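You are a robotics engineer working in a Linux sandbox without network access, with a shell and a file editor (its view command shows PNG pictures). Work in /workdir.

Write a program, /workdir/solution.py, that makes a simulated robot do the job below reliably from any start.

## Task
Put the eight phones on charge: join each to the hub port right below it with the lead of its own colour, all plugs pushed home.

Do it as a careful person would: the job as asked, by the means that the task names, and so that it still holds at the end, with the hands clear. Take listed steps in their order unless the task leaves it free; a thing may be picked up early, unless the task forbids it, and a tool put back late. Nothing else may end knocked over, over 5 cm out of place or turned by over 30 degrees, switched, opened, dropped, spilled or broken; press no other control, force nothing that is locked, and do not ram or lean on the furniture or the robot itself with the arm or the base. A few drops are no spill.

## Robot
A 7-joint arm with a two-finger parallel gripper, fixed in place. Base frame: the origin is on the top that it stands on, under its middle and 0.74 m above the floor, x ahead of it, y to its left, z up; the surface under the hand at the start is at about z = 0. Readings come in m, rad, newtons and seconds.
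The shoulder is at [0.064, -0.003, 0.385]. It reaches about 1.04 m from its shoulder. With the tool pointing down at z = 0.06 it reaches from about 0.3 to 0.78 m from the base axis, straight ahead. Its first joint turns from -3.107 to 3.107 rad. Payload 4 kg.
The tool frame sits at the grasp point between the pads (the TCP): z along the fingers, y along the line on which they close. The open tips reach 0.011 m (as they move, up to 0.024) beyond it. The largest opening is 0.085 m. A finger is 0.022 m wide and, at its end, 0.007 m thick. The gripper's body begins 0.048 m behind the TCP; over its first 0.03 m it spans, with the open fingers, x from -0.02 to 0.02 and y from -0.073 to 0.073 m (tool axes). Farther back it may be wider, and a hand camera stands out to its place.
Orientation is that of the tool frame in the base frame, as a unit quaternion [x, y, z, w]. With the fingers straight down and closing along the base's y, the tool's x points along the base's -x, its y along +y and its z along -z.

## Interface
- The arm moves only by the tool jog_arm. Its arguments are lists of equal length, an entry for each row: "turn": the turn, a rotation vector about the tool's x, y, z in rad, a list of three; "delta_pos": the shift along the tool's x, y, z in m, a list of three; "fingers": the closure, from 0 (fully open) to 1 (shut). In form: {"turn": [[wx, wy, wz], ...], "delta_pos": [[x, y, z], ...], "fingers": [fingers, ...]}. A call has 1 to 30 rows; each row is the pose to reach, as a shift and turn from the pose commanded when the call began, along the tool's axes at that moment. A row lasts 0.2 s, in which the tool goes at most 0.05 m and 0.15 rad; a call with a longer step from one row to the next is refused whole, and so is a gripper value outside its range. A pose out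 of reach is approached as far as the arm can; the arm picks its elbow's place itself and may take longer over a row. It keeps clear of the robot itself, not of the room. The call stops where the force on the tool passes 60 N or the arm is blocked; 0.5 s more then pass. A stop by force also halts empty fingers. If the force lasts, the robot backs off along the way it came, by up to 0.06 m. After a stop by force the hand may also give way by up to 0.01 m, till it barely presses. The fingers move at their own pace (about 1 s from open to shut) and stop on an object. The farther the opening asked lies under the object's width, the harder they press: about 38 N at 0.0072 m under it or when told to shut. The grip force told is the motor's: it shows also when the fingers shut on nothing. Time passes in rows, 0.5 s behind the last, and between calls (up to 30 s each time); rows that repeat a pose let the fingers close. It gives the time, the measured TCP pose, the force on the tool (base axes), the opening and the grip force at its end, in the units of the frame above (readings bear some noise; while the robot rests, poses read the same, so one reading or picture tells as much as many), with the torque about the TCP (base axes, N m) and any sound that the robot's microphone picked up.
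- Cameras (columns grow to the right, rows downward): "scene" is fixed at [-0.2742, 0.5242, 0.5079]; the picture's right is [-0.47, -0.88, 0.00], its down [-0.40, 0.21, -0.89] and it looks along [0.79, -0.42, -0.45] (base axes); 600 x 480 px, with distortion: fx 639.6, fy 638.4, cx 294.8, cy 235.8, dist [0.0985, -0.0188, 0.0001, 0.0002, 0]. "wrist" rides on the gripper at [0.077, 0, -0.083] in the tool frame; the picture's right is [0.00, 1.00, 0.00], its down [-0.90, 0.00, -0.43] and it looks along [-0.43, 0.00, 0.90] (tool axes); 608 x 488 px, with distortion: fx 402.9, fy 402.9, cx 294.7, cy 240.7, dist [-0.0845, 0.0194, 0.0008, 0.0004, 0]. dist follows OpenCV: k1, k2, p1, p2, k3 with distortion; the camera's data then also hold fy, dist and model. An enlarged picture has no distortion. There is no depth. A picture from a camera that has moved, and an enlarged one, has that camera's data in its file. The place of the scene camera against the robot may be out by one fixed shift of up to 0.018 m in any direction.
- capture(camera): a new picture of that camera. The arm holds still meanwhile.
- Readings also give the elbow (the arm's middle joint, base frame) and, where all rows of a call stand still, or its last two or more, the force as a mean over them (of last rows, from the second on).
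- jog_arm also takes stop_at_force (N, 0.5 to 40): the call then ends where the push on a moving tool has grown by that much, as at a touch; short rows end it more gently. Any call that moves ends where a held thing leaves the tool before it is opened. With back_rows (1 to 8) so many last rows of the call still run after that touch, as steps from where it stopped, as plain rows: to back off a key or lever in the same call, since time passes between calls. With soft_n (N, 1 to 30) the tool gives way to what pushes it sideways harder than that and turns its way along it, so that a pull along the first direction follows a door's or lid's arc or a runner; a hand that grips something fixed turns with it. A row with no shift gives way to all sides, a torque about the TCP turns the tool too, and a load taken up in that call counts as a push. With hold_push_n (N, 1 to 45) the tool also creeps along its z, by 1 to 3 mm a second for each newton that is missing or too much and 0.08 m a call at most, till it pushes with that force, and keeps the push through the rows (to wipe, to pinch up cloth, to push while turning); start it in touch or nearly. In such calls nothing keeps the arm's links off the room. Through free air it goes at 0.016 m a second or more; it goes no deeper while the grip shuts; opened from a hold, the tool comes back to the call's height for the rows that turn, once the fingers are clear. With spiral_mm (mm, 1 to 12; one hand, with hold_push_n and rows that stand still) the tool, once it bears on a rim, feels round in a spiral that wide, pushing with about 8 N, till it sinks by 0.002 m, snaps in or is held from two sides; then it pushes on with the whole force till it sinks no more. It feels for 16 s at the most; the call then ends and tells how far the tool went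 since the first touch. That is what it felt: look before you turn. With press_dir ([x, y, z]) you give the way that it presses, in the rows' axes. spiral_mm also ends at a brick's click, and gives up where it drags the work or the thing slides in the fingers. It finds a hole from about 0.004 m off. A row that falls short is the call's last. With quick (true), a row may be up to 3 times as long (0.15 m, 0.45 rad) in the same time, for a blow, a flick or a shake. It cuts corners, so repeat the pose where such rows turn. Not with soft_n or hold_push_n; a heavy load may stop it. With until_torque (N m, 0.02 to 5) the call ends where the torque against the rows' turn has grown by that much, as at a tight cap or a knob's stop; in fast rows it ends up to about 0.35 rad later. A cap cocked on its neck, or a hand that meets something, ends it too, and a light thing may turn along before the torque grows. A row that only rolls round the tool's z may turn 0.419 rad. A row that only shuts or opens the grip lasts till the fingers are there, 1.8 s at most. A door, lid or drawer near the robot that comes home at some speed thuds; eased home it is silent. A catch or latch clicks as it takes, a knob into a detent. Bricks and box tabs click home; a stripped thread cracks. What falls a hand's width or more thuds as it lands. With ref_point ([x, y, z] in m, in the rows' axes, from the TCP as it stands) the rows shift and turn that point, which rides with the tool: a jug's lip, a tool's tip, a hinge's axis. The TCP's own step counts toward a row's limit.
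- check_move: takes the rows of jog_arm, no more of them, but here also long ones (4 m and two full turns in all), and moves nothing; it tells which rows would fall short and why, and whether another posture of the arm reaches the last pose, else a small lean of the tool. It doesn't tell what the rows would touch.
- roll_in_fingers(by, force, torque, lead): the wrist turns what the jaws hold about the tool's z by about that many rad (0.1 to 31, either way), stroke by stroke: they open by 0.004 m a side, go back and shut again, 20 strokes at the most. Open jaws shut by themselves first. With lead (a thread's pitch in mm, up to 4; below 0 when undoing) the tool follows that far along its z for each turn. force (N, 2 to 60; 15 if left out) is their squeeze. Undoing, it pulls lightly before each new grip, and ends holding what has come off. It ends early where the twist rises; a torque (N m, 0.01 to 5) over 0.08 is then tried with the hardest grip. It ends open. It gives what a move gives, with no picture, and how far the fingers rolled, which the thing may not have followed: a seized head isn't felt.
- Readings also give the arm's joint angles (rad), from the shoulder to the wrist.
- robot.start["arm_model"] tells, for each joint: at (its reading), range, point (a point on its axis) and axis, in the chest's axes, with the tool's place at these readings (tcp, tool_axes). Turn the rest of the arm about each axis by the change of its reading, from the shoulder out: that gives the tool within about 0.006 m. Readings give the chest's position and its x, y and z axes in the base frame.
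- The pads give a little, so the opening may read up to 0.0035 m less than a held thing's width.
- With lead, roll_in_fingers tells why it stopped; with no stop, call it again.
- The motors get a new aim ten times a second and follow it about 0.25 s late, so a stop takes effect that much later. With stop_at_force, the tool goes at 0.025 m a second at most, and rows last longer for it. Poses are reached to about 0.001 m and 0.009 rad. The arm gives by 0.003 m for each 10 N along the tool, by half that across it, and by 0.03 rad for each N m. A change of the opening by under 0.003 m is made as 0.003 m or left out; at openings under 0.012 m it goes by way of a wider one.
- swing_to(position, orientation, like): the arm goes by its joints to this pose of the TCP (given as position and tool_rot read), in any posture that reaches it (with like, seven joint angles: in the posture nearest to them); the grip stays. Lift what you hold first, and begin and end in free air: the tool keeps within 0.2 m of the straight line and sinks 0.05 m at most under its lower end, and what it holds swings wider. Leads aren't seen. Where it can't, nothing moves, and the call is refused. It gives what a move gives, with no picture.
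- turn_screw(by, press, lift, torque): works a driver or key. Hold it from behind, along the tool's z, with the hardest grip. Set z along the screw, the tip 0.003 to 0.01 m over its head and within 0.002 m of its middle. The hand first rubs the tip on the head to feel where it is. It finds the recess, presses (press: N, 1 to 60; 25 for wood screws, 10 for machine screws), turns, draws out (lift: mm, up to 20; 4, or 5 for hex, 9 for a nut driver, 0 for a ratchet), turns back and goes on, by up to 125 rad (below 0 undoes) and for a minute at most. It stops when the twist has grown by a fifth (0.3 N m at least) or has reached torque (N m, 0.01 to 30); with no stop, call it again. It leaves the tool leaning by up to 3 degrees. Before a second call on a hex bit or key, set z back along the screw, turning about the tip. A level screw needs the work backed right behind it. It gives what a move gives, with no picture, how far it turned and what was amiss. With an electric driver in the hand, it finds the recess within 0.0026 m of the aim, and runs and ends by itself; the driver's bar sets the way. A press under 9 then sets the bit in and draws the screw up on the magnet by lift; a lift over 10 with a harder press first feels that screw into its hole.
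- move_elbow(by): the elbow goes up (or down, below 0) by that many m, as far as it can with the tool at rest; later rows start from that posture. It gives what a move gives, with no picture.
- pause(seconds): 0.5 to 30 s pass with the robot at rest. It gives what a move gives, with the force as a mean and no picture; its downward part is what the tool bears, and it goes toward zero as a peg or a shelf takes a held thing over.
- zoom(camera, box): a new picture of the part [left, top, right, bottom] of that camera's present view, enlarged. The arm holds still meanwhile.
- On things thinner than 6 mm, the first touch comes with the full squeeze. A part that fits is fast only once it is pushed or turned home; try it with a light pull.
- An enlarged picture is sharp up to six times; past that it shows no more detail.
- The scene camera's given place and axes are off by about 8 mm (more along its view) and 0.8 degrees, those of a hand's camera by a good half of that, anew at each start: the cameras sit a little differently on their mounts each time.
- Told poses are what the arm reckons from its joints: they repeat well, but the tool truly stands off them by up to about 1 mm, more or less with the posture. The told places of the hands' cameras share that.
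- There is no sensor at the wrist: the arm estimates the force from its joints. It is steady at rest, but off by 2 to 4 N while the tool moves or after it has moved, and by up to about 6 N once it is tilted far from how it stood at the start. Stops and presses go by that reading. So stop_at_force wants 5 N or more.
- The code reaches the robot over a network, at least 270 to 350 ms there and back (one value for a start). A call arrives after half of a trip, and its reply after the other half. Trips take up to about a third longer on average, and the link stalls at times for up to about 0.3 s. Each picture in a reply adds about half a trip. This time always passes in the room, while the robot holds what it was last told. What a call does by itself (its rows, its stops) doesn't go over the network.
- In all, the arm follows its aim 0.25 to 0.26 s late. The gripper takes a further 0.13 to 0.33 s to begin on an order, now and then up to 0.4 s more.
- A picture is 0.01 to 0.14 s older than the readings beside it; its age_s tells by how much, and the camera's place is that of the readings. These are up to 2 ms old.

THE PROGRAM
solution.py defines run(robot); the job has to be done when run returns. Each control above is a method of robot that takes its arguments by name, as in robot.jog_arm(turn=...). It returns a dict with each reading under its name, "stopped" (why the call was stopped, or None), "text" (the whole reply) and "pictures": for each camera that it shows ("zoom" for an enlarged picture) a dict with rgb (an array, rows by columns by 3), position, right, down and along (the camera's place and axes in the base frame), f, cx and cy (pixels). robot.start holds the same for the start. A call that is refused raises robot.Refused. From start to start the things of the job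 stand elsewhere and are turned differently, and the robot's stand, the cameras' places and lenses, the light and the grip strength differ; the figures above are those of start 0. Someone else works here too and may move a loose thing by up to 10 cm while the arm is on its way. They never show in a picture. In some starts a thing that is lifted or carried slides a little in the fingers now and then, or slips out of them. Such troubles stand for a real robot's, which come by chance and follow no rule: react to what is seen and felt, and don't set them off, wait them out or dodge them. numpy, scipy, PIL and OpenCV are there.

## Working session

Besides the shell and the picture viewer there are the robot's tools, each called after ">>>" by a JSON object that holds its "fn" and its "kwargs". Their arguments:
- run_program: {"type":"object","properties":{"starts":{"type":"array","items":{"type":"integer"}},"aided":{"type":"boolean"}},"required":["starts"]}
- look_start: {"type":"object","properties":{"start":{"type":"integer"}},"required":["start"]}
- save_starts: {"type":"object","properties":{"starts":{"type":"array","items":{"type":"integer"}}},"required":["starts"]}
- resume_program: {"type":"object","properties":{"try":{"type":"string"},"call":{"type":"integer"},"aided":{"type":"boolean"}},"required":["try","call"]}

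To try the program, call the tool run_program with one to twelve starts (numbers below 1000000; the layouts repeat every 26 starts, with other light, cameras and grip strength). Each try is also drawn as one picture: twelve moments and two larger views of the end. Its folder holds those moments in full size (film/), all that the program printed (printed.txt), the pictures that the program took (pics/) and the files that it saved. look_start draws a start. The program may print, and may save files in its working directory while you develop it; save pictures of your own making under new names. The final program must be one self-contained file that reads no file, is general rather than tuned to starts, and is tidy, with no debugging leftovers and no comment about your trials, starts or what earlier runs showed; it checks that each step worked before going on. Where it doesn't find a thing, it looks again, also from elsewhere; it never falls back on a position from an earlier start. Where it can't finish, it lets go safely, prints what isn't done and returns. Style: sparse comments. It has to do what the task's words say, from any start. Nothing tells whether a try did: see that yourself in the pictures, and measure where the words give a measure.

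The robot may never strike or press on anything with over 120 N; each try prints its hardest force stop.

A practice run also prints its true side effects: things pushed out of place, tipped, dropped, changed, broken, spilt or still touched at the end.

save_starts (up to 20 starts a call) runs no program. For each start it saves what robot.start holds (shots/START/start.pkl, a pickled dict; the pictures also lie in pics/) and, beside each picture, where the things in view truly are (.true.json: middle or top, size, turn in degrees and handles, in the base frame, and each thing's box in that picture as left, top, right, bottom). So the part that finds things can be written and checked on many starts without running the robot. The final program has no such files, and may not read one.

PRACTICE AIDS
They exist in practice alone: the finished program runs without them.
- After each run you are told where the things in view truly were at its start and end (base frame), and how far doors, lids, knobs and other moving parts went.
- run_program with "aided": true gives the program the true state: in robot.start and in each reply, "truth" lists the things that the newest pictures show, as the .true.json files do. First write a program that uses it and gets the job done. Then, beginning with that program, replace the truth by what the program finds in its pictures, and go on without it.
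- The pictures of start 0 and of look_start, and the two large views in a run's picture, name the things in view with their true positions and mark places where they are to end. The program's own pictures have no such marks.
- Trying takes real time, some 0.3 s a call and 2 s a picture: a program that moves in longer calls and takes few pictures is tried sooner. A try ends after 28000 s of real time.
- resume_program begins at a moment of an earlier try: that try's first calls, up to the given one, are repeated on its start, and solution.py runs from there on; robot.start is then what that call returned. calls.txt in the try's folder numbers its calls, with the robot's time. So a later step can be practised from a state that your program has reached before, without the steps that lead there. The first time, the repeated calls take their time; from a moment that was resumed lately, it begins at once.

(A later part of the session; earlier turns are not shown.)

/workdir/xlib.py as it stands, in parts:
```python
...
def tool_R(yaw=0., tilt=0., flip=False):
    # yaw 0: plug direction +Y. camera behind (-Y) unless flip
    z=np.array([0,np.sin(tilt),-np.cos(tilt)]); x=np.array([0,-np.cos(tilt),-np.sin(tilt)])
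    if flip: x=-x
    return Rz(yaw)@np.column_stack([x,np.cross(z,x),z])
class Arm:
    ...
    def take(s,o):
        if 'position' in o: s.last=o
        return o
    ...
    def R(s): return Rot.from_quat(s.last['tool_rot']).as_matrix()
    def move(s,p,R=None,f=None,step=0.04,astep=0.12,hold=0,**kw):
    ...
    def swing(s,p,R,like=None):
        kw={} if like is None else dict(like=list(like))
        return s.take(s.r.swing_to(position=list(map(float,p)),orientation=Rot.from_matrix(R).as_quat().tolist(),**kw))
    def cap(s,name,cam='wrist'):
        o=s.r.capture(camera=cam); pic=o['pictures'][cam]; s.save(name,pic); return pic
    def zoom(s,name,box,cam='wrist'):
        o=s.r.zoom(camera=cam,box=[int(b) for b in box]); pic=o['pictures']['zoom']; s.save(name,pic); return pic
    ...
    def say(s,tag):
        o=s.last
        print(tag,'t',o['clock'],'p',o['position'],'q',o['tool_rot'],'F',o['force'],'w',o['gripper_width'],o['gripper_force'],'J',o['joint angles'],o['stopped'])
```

```bash
cd /workdir; ls -R runs/004_start0 | head -70; cat runs/004_start0/calls.txt; cat > show.py <<'E'
import sys,pickle,numpy as np,cv2
def load(f):
    if f.endswith('.pkl'): return pickle.load(open(f,'rb'))['rgb'][:,:,::-1].copy()
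    return cv2.imread(f)
def mont(files,out,cols=3,w=608,h=488,label=True):
    ims=[]
    for f in files:
        im=load(f) if isinstance(f,str) else f
        k=min(w/im.shape[1],h/im.shape[0]); im=cv2.resize(im,None,fx=k,fy=k,interpolation=cv2.INTER_AREA if k<1 else cv2.INTER_CUBIC)
        c=np.zeros((h,w,3),np.uint8); c[:im.shape[0],:im.shape[1]]=im[:h,:w]
        if label and isinstance(f,str): cv2.putText(c,f.split('/')[-1][:-4],(5,18),0,.55,(255,0,255),2)
        ims.append(c)
    while len(ims)%cols: ims.append(ims[0]*0)
    cv2.imwrite(out,np.vstack([np.hstack(ims[i:i+cols]) for i in range(0,len(ims),cols)]),[cv2.IMWRITE_JPEG_QUALITY,92])
if __name__=='__main__':
    cols=int(sys.argv[1]); w=int(sys.argv[2])
    mont(sys.argv[3:],'v/m.jpg',cols,w,int(w*488/608))
E
python3 show.py 3 608 runs/004_start0/{a,b,c,c1,c2,c3,d,e,g}.pkl
```

```text
runs/004_start0:
a.pkl
b.pkl
c.pkl
c1.pkl
c2.pkl
c3.pkl
calls.txt
d.pkl
e.pkl
f.pkl
film
film.png
g.pkl
pics
printed.txt
s.pkl
solution.py

runs/004_start0/film:
00_0s.png
01_13s.png
02_13s.png
03_19s.png
04_19s.png
05_25s.png
06_25s.png
07_30s.png
08_30s.png
09_31s.png
10_31s.png
11_32s.png

runs/004_start0/pics:
000_scene.json
000_scene.png
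000_wrist.json
000_wrist.png
003_wrist.json
003_wrist.png
004_wrist.json
004_wrist.png
006_wrist.json
006_wrist.png
007_zoom.json
007_zoom.png
010_wrist.json
010_wrist.png
011_zoom.json
011_zoom.png
012_zoom.json
012_zoom.png
013_zoom.json
013_zoom.png
015_wrist.json
015_wrist.png
018_wrist.json
018_wrist.png
020_wrist.json
020_wrist.png
023_wrist.json
023_wrist.png
024_scene.json
024_scene.png
1 13.2 s swing_to
2 13.6 s capture
3 14.1 s capture
4 16.0 s jog_arm
5 16.4 s capture
6 17.0 s zoom
7 18.8 s jog_arm
8 19.2 s capture
9 19.7 s zoom
10 20.2 s zoom
11 20.8 s zoom
12 23.0 s jog_arm
13 23.4 s capture
14 25.4 s jog_arm
15 25.7 s capture
16 27.7 s jog_arm
17 28.0 s capture
18 30.5 s jog_arm
19 30.9 s capture
20 31.4 s capture
```

View /workdir/v/m.jpg

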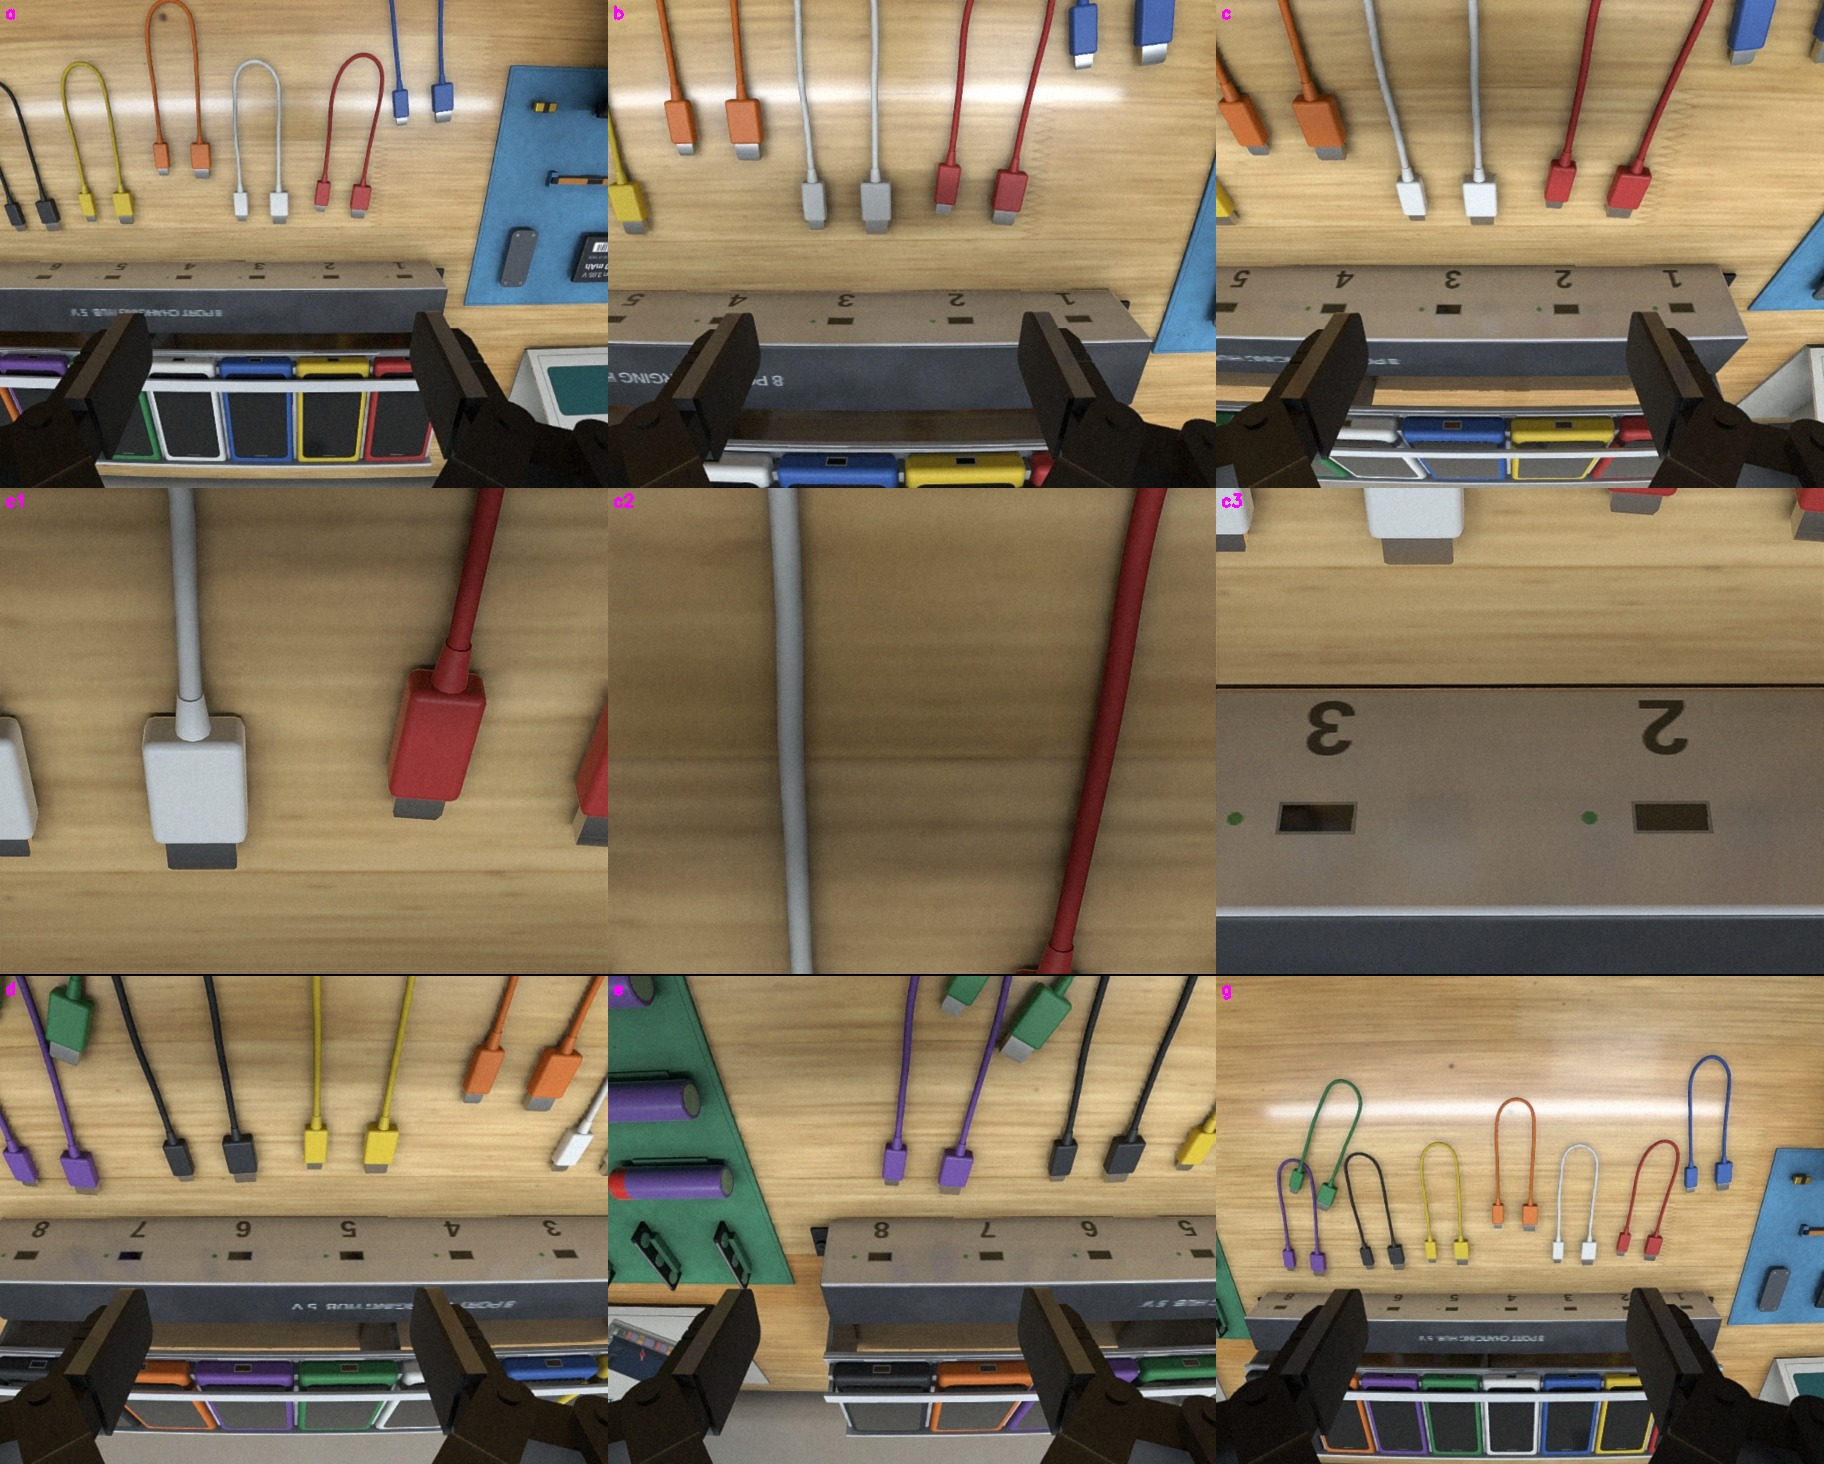

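```bash
cd /workdir; cat > geo.py <<'E'
import numpy as np, cv2, pickle
def rays(pic,uv):
    uv=np.atleast_2d(np.array(uv,float))
    K=np.array([[pic['f'],0,pic['cx']],[0,pic.get('fy',pic['f']),pic['cy']],[0,0,1]])
    n=cv2.undistortPoints(uv[:,None],K,np.array(pic.get('dist',np.zeros(5)),float))[:,0]
    d=n[:,:1]*pic['right']+n[:,1:]*pic['down']+pic['along']
    return d/np.linalg.norm(d,axis=1)[:,None]
def tri(obs):
    A=np.zeros((3,3));b=np.zeros(3)
    for pic,uv in obs:
        d=rays(pic,uv)[0];M=np.eye(3)-np.outer(d,d);A+=M;b+=M@pic['position']
    return np.linalg.solve(A,b)
def proj(pic,P):
    P=np.array(P,float)-pic['position']
    z=P@pic['along'];x=P@pic['right']/z;y=P@pic['down']/z
    k1,k2,p1,p2,k3=pic.get('dist',np.zeros(5));r=x*x+y*y;g=1+r*(k1+r*(k2+r*k3))
    return np.stack([pic['f']*(x*g+2*p1*x*y+p2*(r+2*x*x))+pic['cx'],pic.get('fy',pic['f'])*(y*g+p1*(r+2*y*y)+2*p2*x*y)+pic['cy']],-1)
def L(f): return pickle.load(open(f,'rb'))
def ortho(pic,o,u,v,nu,nv,res):
    i,j=np.meshgrid(np.arange(nu),np.arange(nv))
    P=np.array(o)+i[...,None]*res*np.array(u)+j[...,None]*res*np.array(v)
    m=proj(pic,P).astype(np.float32)
    return cv2.remap(pic['rgb'],m[...,0],m[...,1],cv2.INTER_CUBIC)
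E
python3 -c "
from geo import *
np.set_printoptions(precision=4,suppress=True)
a,b,c,d,e,g=[L(f'runs/004_start0/{n}.pkl') for n in 'abcdeg']
print('h1',tri([(a,(403,278)),(b,(470,318)),(c,(465,308))]))
print('h2',tri([(a,(331,277)),(b,(352,320)),(c,(350,309))]))
print('h3',tri([(a,(257,277)),(b,(232,320)),(c,(232,310)),(d,(565,278))]))
print('h6',tri([(d,(240,280)),(e,(492,279))]))
print('h7',tri([(d,(130,280)),(e,(383,280))]))
print('h8',tri([(d,(26,279)),(e,(271,281))]))
print('p2',tri([(a,(333,359)),(b,(357,461)),(c,(348,426))]))
print('p3',tri([(a,(256,359)),(b,(228,461)),(c,(235,426)),(d,(553,387))]))
print('p8',tri([(d,(38,388)),(e,(273,393))]))
"
cat > e1.py <<'E'
def run(robot):
    a=Arm(robot)
    o=a.swing([0.35,0.25,0.25],tool_R(),like=[0.7,0.6,0,1.5,0,1.0,-2.3])
    a.move([0.37,0.37,0.12],tool_R(0,0.3)); a.say('a'); a.cap('a')
    a.zoom('a1',[220,240,370,360])
    a.move([0.40,0.37,0.15],tool_R(0,0.3)); a.say('b'); a.cap('b')
    a.zoom('b1',[300,200,450,320])
    a.move([0.37,0.34,0.10],tool_R(0,0.5)); a.say('c'); a.cap('c')
    a.zoom('c1',[220,260,370,380])
    a.move([0.37,0.32,0.05],tool_R(0,0.2)); a.say('d'); a.cap('d')
    a.zoom('d1',[220,260,370,380])
    a.move([0.37,0.32,0.15],tool_R(0,0.)); 
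    a.move([0.22,0.40,0.2],tool_R(0,0.)); a.say('e'); a.cap('e')
    a.move([0.37,0.32,0.25],tool_R(0,0.),f=0.85);  a.say('f'); a.cap('f')
    for x,y,z,t in [(0.76,0.34,0.03,0),(0.76,0.34,0.03,0.2),(0.76,0.34,0.03,0.4),(0.76,0.39,0.07,0.),(0.76,0.39,0.07,0.3),(0.76,0.39,0.07,0.5),(0.2,0.2,0.01,0),(0.2,0.2,0.01,0.3)]:
        R0=a.R
        o=robot.check_move(turn=[Rot.from_matrix(R0.T@tool_R(0,t)).as_rotvec().tolist()],delta_pos=[(R0.T@(np.array([x,y,z])-a.p)).tolist()],fingers=[0])
        print(x,y,z,t,o)
E
cat xlib.py e1.py > solution.py
```

```text
h1 [0.2544 0.3534 0.0294]
h2 [0.3182 0.3522 0.0305]
h3 [0.3832 0.3568 0.0264]
h6 [0.5811 0.3597 0.0262]
h7 [0.6472 0.36   0.0262]
h8 [0.7136 0.3608 0.0259]
p2 [0.3178 0.4044 0.0757]
p3 [0.383  0.4102 0.0725]
p8 [0.7132 0.4147 0.0727]
```

>>> {"fn": "run_program", "kwargs": {"starts": [0]}}

```text
start 0: the program ran to its end; ended at 34 s after 26 calls; force stops 0; side effects: none; picture: runs/005_start0/film.png
truly, at the start (base frame, m): red charging lead middle [0.296, 0.216, 0.002]; wide red plug middle [0.287, 0.287, 0.004], turned -6.0 degrees; small red plug middle [0.321, 0.282, 0.004], turned -6.0 degrees; yellow charging lead middle [0.517, 0.221, 0.002]; wide yellow plug middle [0.5, 0.291, 0.004], turned 0.0 degrees; small yellow plug middle [0.534, 0.29, 0.004], turned 0.0 degrees; blue charging lead middle [0.253, 0.135, 0.002]; wide blue plug middle [0.225, 0.202, 0.004], turned 9.0 degrees; small blue plug middle [0.259, 0.206, 0.004], turned 9.0 degrees; white charging lead middle [0.376, 0.222, 0.002]; wide white plug middle [0.359, 0.292, 0.004], turned 0.0 degrees; small white plug middle [0.393, 0.291, 0.004], turned 0.0 degrees; green charging lead middle [0.621, 0.154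, 0.003]; wide green plug middle [0.639, 0.225, 0.004], turned -28.0 degrees; small green plug middle [0.668, 0.207, 0.004], turned -28.0 degrees; purple charging lead middle [0.675, 0.236, 0.002]
truly, at the end (base frame, m): red charging lead middle [0.296, 0.216, 0.002]; wide red plug middle [0.287, 0.287, 0.004], turned -6.0 degrees; small red plug middle [0.321, 0.282, 0.004], turned -6.0 degrees; yellow charging lead middle [0.517, 0.221, 0.002]; wide yellow plug middle [0.5, 0.291, 0.004], turned 0.0 degrees; small yellow plug middle [0.534, 0.29, 0.004], turned 0.0 degrees; blue charging lead middle [0.253, 0.135, 0.002]; wide blue plug middle [0.225, 0.202, 0.004], turned 9.0 degrees; small blue plug middle [0.259, 0.206, 0.004], turned 9.0 degrees; white charging lead middle [0.376, 0.222, 0.002]; wide white plug middle [0.359, 0.292, 0.004], turned 0.0 degrees; small white plug middle [0.393, 0.291, 0.004], turned 0.0 degrees; green charging lead middle [0.621, 0.154, 0.003]; wide green plug middle [0.639, 0.225, 0.004], turned -28.0 degrees; small green plug middle [0.668, 0.207, 0.004], turned -28.0 degrees; purple charging lead middle [0.675, 0.236, 0.002]
sture reaches the last pose from here; it does with the tool turned by [0.0, -0.262, -0.052] rad about the base axes)', 'pictures': {}}
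0.76 0.34 0.03 0.4 {'stopped': None, 'text': 'every row is in reach', 'every row is in reach': '', 'pictures': {}}
0.76 0.39 0.07 0.0 {'stopped': None, 'text': 'would fall short: row 1 (row 1: joint 4 at its end (1 is at the shoulder); short by 0.074 m and 0.0 rad; no clear posture reaches the last pose from here; it does with the tool turned by [0.0, -0.524, 0.0] rad about the base axes)', 'would fall short': 'row 1 (row 1: joint 4 at its end (1 is at the shoulder); short by 0.074 m and 0.0 rad; no clear posture reaches the last pose from here; it does with the tool turned by [0.0, -0.524, 0.0] rad about the base axes)', 'pictures': {}}
0.76 0.39 0.07 0.3 {'stopped': None, 'text': 'would fall short: row 1 (row 1: joint 4 at its end (1 is at the shoulder); short by 0.03 m and 0.017 rad; no clear posture reaches the last pose from here; it does with the tool turned by [0.0, -0.506, -0.157] rad about the base axes)', 'would fall short': 'row 1 (row 1: joint 4 at its end (1 is at the shoulder); short by 0.03 m and 0.017 rad; no clear posture reaches the last pose from here; it does with the tool turned by [0.0, -0.506, -0.157] rad about the base axes)', 'pictures': {}}
0.76 0.39 0.07 0.5 {'stopped': None, 'text': 'would fall short: row 1 (row 1: joint 4 at its end (1 is at the shoulder); short by 0.006 m and 0.0 rad; no clear posture reaches the last pose from here; it does with the tool turned by [0.0, -0.227, -0.122] rad about the base axes)', 'would fall short': 'row 1 (row 1: joint 4 at its end (1 is at the shoulder); short by 0.006 m and 0.0 rad; no clear posture reaches the last pose from here; it does with the tool turned by [0.0, -0.227, -0.122] rad about the base axes)', 'pictures': {}}
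0.2 0.2 0.01 0 {'stopped': None, 'text': 'every row is in reach', 'every row is in reach': '', 'pictures': {}}
0.2 0.2 0.01 0.3 {'stopped': None, 'text': 'would fall short: row 1 (row 1: joint 4 at its end (1 is at the shoulder); short by 0.073 m and 0.07 rad; no clear posture reaches the last pose from here; it does with the tool turned by [-0.262, 0.0, 0.0] rad about the base axes)', 'would fall short': 'row 1 (row 1: joint 4 at its end (1 is at the shoulder); short by 0.073 m and 0.07 rad; no clear posture reaches the last pose from here; it does with the tool turned by [-0.262, 0.0, 0.0] rad about the base axes)', 'pictures': {}}
```

```bash
cd /workdir; cut -c1-250 runs/005_start0/printed.txt; python3 show.py 3 608 runs/005_start0/{a,a1,b1,c,c1,d,d1,e,f}.pkl
```

```text
a t 15.1 p [0.3698, 0.3695, 0.12] q [0.701, -0.697, -0.107, -0.103] F [-2.8, 2.6, 0.3] w 0.0853 0.1 J [0.559, 0.75, -0.243, 1.951, -0.237, 0.267, -2.065] None
b t 17.7 p [0.4005, 0.3697, 0.15] q [-0.698, 0.701, 0.107, 0.104] F [-3.3, 1.2, -1.3] w 0.0853 0.1 J [0.531, 0.709, -0.222, 1.864, -0.232, 0.4, -2.054] None
c t 20.0 p [0.3701, 0.3411, 0.0998] q [0.686, -0.683, -0.173, -0.179] F [-2.5, 0.6, 1.4] w 0.0853 0.0 J [0.14, 0.911, -0.59, 2.131, -0.234, -0.063, -1.801] None
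d t 22.7 p [0.3692, 0.3191, 0.0508] q [-0.703, 0.705, 0.071, 0.069] F [-1.6, 1.0, 1.0] w 0.0853 0.0 J [0.592, 0.876, -0.14, 2.007, -0.34, 0.15, -1.915] None
e t 27.5 p [0.2196, 0.4001, 0.1991] q [0.708, -0.706, 0.002, -0.001] F [0.1, 1.5, 0.1] w 0.0853 0.1 J [1.349, 0.555, 0.225, 1.864, -0.169, 0.74, -2.601] None
f t 30.0 p [0.3707, 0.319, 0.2501] q [-0.706, 0.708, 0.001, 0.001] F [-0.1, 0.8, 0.2] w 0.0132 0.0 J [0.976, 0.497, 0.26, 1.758, -0.159, 0.908, -2.222] None
0.76 0.34 0.03 0 {'stopped': None, 'text': 'would fall short: row 1 (row 1: joint 4 at its end (1 is at the shoulder); short by 0.051 m and 0.0 rad; no clear posture reaches the last pose from here; it does with the tool turned by [0.0, -0.524, 0.0] 
0.76 0.34 0.03 0.2 {'stopped': None, 'text': 'would fall short: row 1 (row 1: joint 4 at its end (1 is at the shoulder); short by 0.023 m and 0.017 rad; no clear posture reaches the last pose from here; it does with the tool turned by [0.0, -0.262, -
0.76 0.34 0.03 0.4 {'stopped': None, 'text': 'every row is in reach', 'every row is in reach': '', 'pictures': {}}
0.76 0.39 0.07 0.0 {'stopped': None, 'text': 'would fall short: row 1 (row 1: joint 4 at its end (1 is at the shoulder); short by 0.074 m and 0.0 rad; no clear posture reaches the last pose from here; it does with the tool turned by [0.0, -0.524, 0.0
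0.76 0.39 0.07 0.3 {'stopped': None, 'text': 'would fall short: row 1 (row 1: joint 4 at its end (1 is at the shoulder); short by 0.03 m and 0.017 rad; no clear posture reaches the last pose from here; it does with the tool turned by [0.0, -0.506, -0
0.76 0.39 0.07 0.5 {'stopped': None, 'text': 'would fall short: row 1 (row 1: joint 4 at its end (1 is at the shoulder); short by 0.006 m and 0.0 rad; no clear posture reaches the last pose from here; it does with the tool turned by [0.0, -0.227, -0.
0.2 0.2 0.01 0 {'stopped': None, 'text': 'every row is in reach', 'every row is in reach': '', 'pictures': {}}
0.2 0.2 0.01 0.3 {'stopped': None, 'text': 'would fall short: row 1 (row 1: joint 4 at its end (1 is at the shoulder); short by 0.073 m and 0.07 rad; no clear posture reaches the last pose from here; it does with the tool turned by [-0.262, 0.0, 0.0]
```

View /workdir/v/m.jpg

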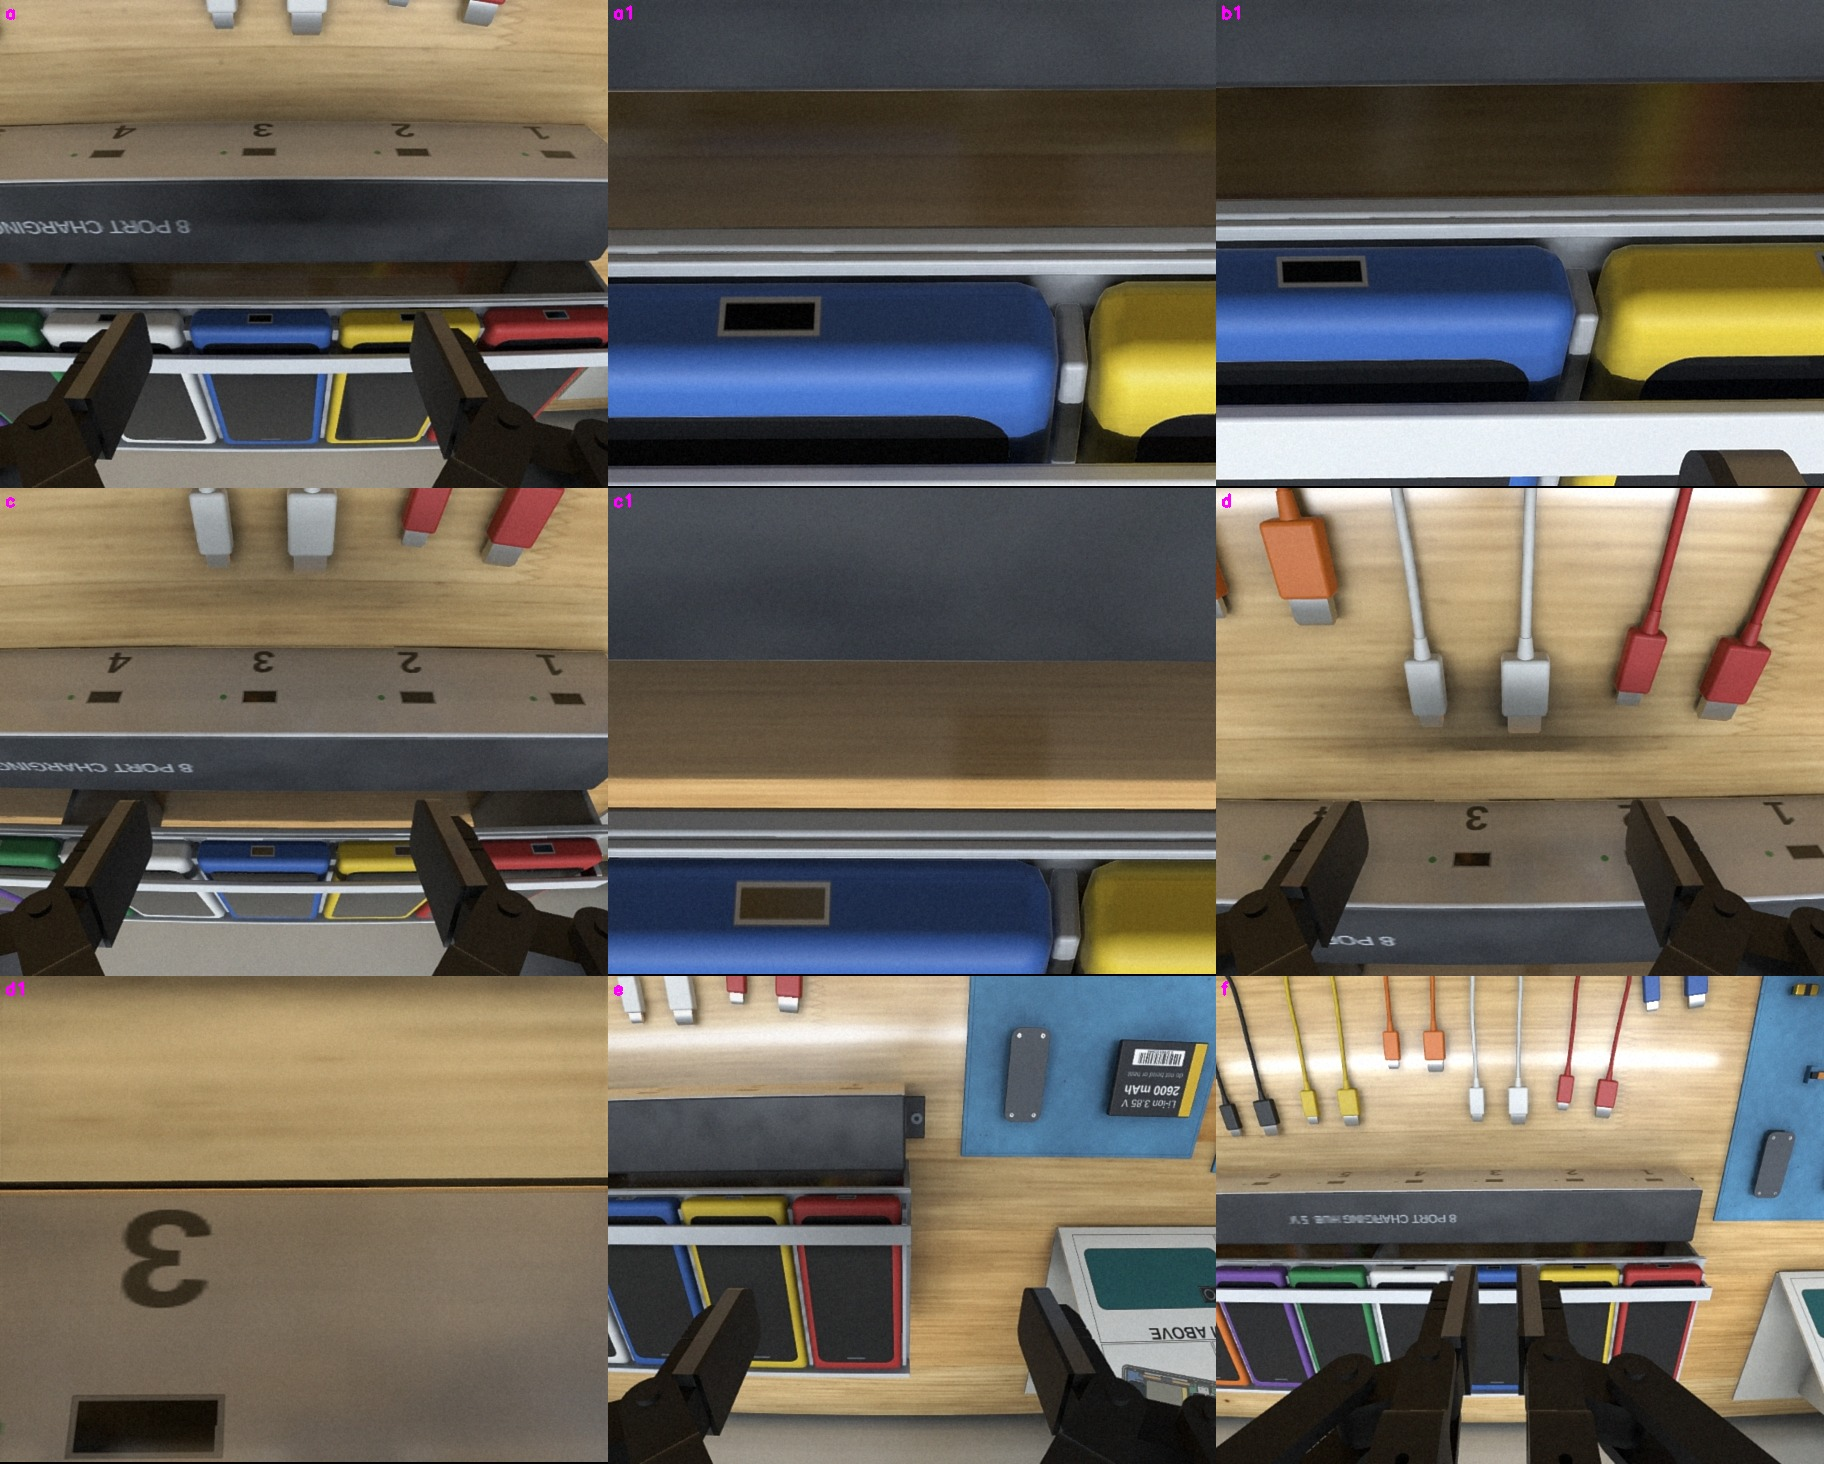

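```bash
cd /workdir; cat > e1.py <<'E'
def truth(o): return {t['name']:t for t in o.get('truth',[])} if isinstance(o.get('truth'),list) else o.get('truth')
def run(robot):
    a=Arm(robot)
    print(type(robot.start['truth']))
    o=a.swing([0.35,0.25,0.25],tool_R(),like=[0.7,0.6,0,1.5,0,1.0,-2.3])
    a.move([0.7,0.36,0.15],tool_R(0,0.5))
    o=robot.capture(camera='wrist'); print(o['truth'])
    o=robot.zoom(camera='wrist',box=[220,240,370,360]); print(o.get('truth'))
    a.move([0.36,0.28,0.15],tool_R(0,0.3))
    th=0.3; R=tool_R(0,th)
    tip=np.array([0.359,0.290,0.001+0.011*np.sin(th)])
    p=tip-R[:,2]*0.024
    a.move(p+[0,0,0.03],R,f=0.65,hold=3); a.say('pre'); a.cap('a')
    a.move(p+[0,0,-0.005],R,step=0.004,stop_at_force=8); print(a.last['text']); a.cap('b')
    a.move(a.p+[0,0,0.0015],R); a.say('up')
    a.move(a.p,R,f=1); a.say('shut'); a.cap('c'); a.zoom('c1',[220,220,380,350])
    a.move(a.p+[0,0,0.03],R); a.say('l1'); a.cap('d');a.cap('ds','scene'); a.zoom('d1',[220,220,380,350])
    a.move(a.p+[0,0,0.05],R); a.say('l2'); a.cap('e');a.cap('es','scene')
    a.move(a.p+[0,-0.1,0.07],R); a.say('l3'); a.cap('f');a.cap('fs','scene')
    a.move(a.p+[0,0,0.1],R); a.say('l3'); a.cap('g');a.cap('gs','scene')
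    a.move([0.45,0.05,a.p[2]],R); a.say('l3'); a.cap('hs','scene')
    a.move([0.45,0.05,0.05],R); a.say('l3'); a.cap('i'); a.cap('is','scene')
E
cat xlib.py e1.py > solution.py
```

```text
(no output)
```

>>> {"fn": "run_program", "kwargs": {"starts": [0], "aided": true}}

```text
start 0: the program ran to its end; ended at 46 s after 31 calls; force stops 0; side effects: ch lead white a is still touched; picture: runs/006_start0/film.png
truly, at the start (base frame, m): red charging lead middle [0.296, 0.216, 0.002]; wide red plug middle [0.287, 0.287, 0.004], turned -6.0 degrees; small red plug middle [0.321, 0.282, 0.004], turned -6.0 degrees; yellow charging lead middle [0.517, 0.221, 0.002]; wide yellow plug middle [0.5, 0.291, 0.004], turned 0.0 degrees; small yellow plug middle [0.534, 0.29, 0.004], turned 0.0 degrees; blue charging lead middle [0.253, 0.135, 0.002]; wide blue plug middle [0.225, 0.202, 0.004], turned 9.0 degrees; small blue plug middle [0.259, 0.206, 0.004], turned 9.0 degrees; white charging lead middle [0.376, 0.222, 0.002]; wide white plug middle [0.359, 0.292, 0.004], turned 0.0 degrees; small white plug middle [0.393, 0.291, 0.004], turned 0.0 degrees; green charging lead middle [0.621, 0.154, 0.003]; wide green plug middle [0.639, 0.225, 0.004], turned -28.0 degrees; small green plug middle [0.668, 0.207, 0.004], turned -28.0 degrees; purple charging lead middle [0.675, 0.236, 0.002]
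truly, at the end (base frame, m): red charging lead middle [0.296, 0.216, 0.002]; wide red plug middle [0.287, 0.287, 0.004], turned -6.0 degrees; small red plug middle [0.321, 0.282, 0.004], turned -6.0 degrees; yellow charging lead middle [0.517, 0.221, 0.002]; wide yellow plug middle [0.5, 0.291, 0.004], turned 0.0 degrees; small yellow plug middle [0.534, 0.29, 0.004], turned 0.0 degrees; blue charging lead middle [0.253, 0.135, 0.002]; wide blue plug middle [0.225, 0.202, 0.004], turned 9.0 degrees; small blue plug middle [0.259, 0.206, 0.004], turned 9.0 degrees; white charging lead middle [0.467, -0.017, 0.008]; wide white plug middle [0.449, 0.06, 0.028], turned 0.0 degrees; small white plug middle [0.515, 0.039, 0.004], turned -17.0 degrees; green charging lead middle [0.621, 0.154, 0.003]; wide green plug middle [0.639, 0.225, 0.004], turned -28.0 degrees; small green plug middle [0.668, 0.207, 0.004], turned -28.0 degrees; purple charging lead middle [0.675, 0.236, 0.002]
plug', 'centre': [0.639, 0.225, 0.004], 'size': [0.016, 0.008, 0.038], 'yaw': -28.0, 'tilt': 90, 'foot_top_z': [0.0, 0.008]}, {'name': 'small green plug', 'centre': [0.668, 0.207, 0.004], 'size': [0.012, 0.007, 0.036], 'yaw': -28.0, 'tilt': 87, 'foot_top_z': [0.0, 0.009]}, {'name': 'purple charging lead', 'centre': [0.675, 0.236, 0.002], 'corners': [[0.681, 0.191, 0.002], [0.698, 0.287, 0.004], [0.664, 0.291, 0.004], [0.657, 0.194, 0.002]], 'top_z': 0.004}]
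pre t 22.1 p [0.359, 0.2831, 0.057] q [0.7, -0.698, -0.106, -0.105] F [-1.8, 0.3, 1.0] w 0.0293 0.0 J [0.309, 0.89, -0.353, 2.155, -0.41, -0.024, -1.672] None
clock: 25.7
position: [0.3595, 0.2833, 0.0258]
tool_rot: [0.7, -0.698, -0.106, -0.105]
force: [-2.3, 0.8, 1.1]
moment: [-0.05, -0.27, -0.06]
gripper_width: 0.0293
gripper_force: 0.0
joint angles: [0.295, 0.986, -0.37, 2.142, -0.396, -0.103, -1.653]
elbow: [0.396, 0.096, 0.6189]
joints allow a turn about the tool's z of: [2.443, -6.283]
chest position: [-0.0001, 0.0, 0.3847]
chest axes: [[1.0, 0.0, 0.0], [0.0, 1.0, 0.0], [0.0, 0.0, 1.0]]
stopped in row 9: the force on the tool changed by as much as was asked; the commanded pose now lies on the row's line, as far along as the tool got
up t 27.3 p [0.3584, 0.2824, 0.0269] q [-0.697, 0.701, 0.106, 0.105] F [-0.7, 1.8, 2.3] w 0.0293 0.0 J [0.291, 0.984, -0.374, 2.147, -0.401, -0.108, -1.656] None
shut t 28.9 p [0.3593, 0.2824, 0.0275] q [0.7, -0.699, -0.104, -0.106] F [-2.9, 0.2, -0.6] w 0.016 38.0 J [0.297, 0.981, -0.37, 2.149, -0.401, -0.108, -1.655] None
l1 t 31.0 p [0.359, 0.2819, 0.0577] q [0.7, -0.698, -0.104, -0.106] F [-3.2, 1.1, 0.6] w 0.016 38.0 J [0.311, 0.887, -0.353, 2.162, -0.426, -0.035, -1.66] None
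l2 t 34.0 p [0.3587, 0.2827, 0.1079] q [-0.699, 0.7, 0.107, 0.103] F [-2.3, 1.5, -1.1] w 0.016 37.4 J [0.349, 0.731, -0.297, 2.159, -0.457, 0.131, -1.681] None
l3 t 36.8 p [0.3586, 0.1826, 0.1772] q [-0.698, 0.699, 0.108, 0.107] F [-1.5, 2.3, -0.6] w 0.016 38.0 J [0.026, 0.494, -0.342, 2.264, -0.403, 0.335, -1.518] None
l3 t 39.3 p [0.3584, 0.1819, 0.2771] q [0.699, -0.699, -0.104, -0.108] F [-2.0, 0.2, 0.7] w 0.016 37.9 J [0.026, 0.232, -0.314, 2.14, -0.33, 0.705, -1.653] None
l3 t 42.3 p [0.4506, 0.0506, 0.2765] q [0.7, -0.699, -0.105, -0.105] F [-1.8, 2.2, 0.2] w 0.016 38.2 J [-0.248, 0.384, -0.188, 1.897, -0.29, 0.909, -1.312] None
l3 t 44.9 p [0.4493, 0.0502, 0.05] q [0.7, -0.699, -0.105, -0.104] F [-0.7, 3.0, 0.7] w 0.016 37.8 J [-0.291, 0.908, -0.26, 2.039, -0.351, 0.267, -1.103] None
```

```bash
cd /workdir; head -3 runs/006_start0/printed.txt | grep -o "'name': '[a-z ]*'" | tr '\n' ' '; python3 show.py 3 608 runs/006_start0/{a,c1,d1,ds,es,fs,gs,hs,is}.pkl
```

```text
'name': 'red charging lead' 'name': 'wide red plug' 'name': 'small red plug' 'name': 'yellow charging lead' 'name': 'wide yellow plug' 'name': 'small yellow plug' 'name': 'blue charging lead' 'name': 'wide blue plug' 'name': 'small blue plug' 'name': 'white charging lead' 'name': 'wide white plug' 'name': 'small white plug' 'name': 'green charging lead' 'name': 'wide green plug' 'name': 'small green plug' 'name': 'purple charging lead' 'name': 'red charging lead' 'name': 'wide red plug' 'name': 'small red plug' 'name': 'yellow charging lead' 'name': 'wide yellow plug' 'name': 'small yellow plug' 'name': 'blue charging lead' 'name': 'wide blue plug' 'name': 'small blue plug' 'name': 'white charging lead' 'name': 'wide white plug' 'name': 'small white plug' 'name': 'green charging lead' 'name': 'wide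 green plug' 'name': 'small green plug' 'name': 'purple charging lead' 
```

View /workdir/v/m.jpg

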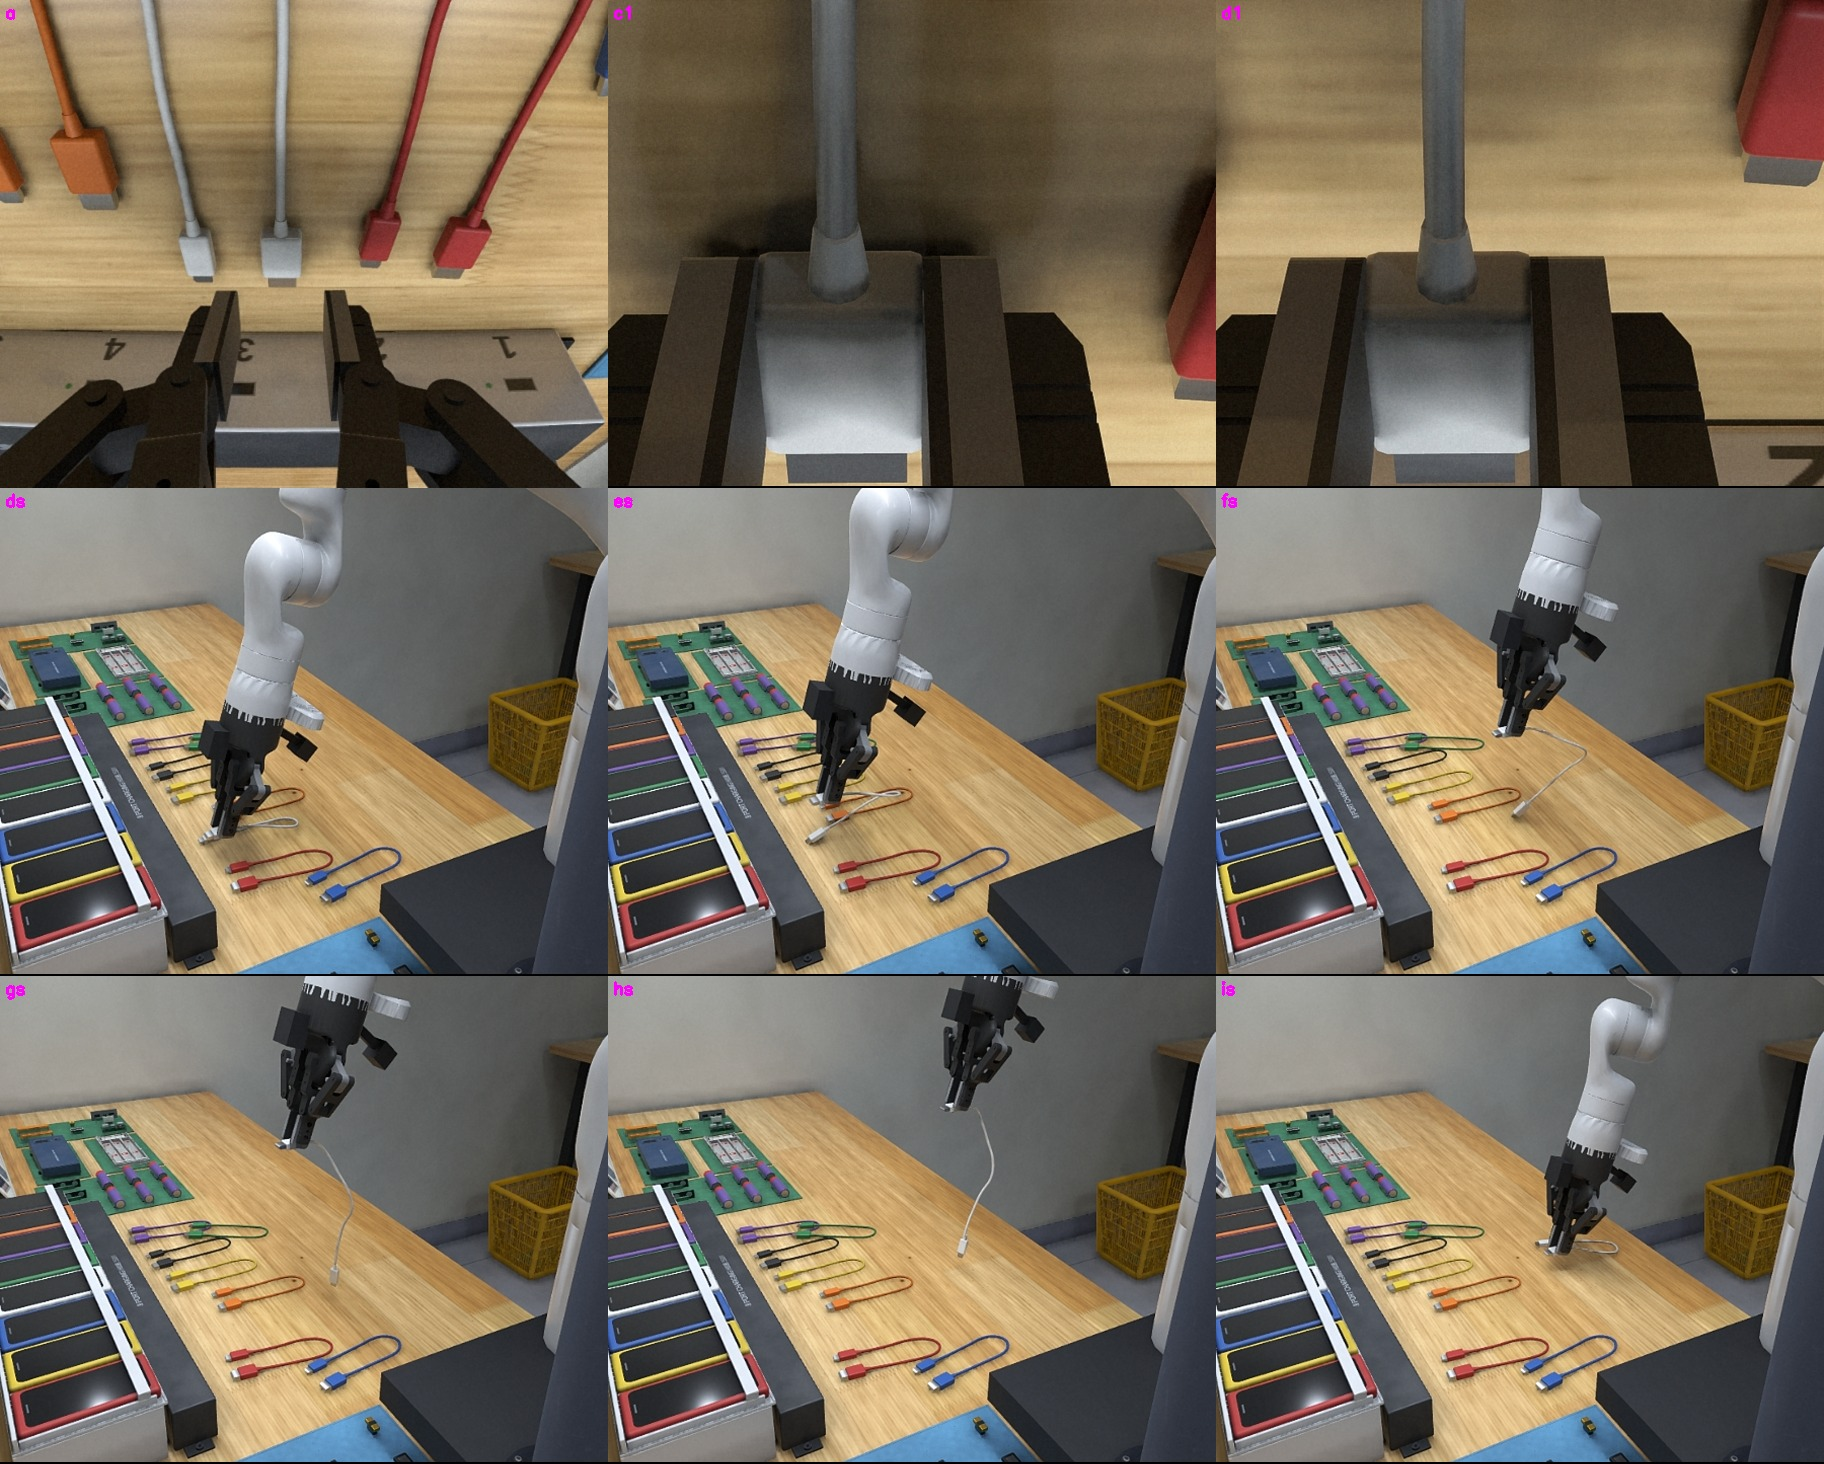

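```bash
cd /workdir; cat > e1.py <<'E'
def run(robot):
    np.set_printoptions(precision=2,suppress=True)
    a=Arm(robot)
    o=a.swing([0.35,0.25,0.25],tool_R(),like=[0.7,0.6,0,1.5,0,1.0,-2.3])
    th=0.3; R=tool_R(0,th)
    a.move([0.5,0.28,0.12],R,hold=2)
    p0=a.p.copy(); R0=a.R; c=np.zeros(3)
    rng=np.random.default_rng(0)
    def rel(d,n=1,hold=0,**kw):
        t=np.minimum(np.arange(1,n+1+hold)/n,1)[:,None]
        a.take(robot.jog_arm(turn=(t*np.zeros(3)).tolist(),delta_pos=(t*(R0.T@d)).tolist(),fingers=[0]*len(t),**kw))
    for i in range(40):
        d=[np.zeros(3),np.array([0.0003,0,0]),np.array([0,0,0.0003]),np.array([0,0.002,0]),rng.normal(size=3)*0.005][i//8]
        rel(d); c+=d
        print(i,d*1000,'err',(a.p-p0-c)*1000,Rot.from_matrix(a.R@R0.T).as_rotvec()*1000,a.last['force'])
    for i in range(3):
        a.take(robot.pause(seconds=1)); print('pause err',(a.p-p0-c)*1000,Rot.from_matrix(a.R@R0.T).as_rotvec()*1000,a.last['force'])
    for i in range(8):
        d=np.array([0,0.02,0])*(-1)**i
        rel(d,10,2); c+=d
        print(i,d*1000,'err',(a.p-p0-c)*1000,Rot.from_matrix(a.R@R0.T).as_rotvec()*1000,a.last['force'])
E
cat xlib.py e1.py > solution.py
```

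```text
(no output)
```

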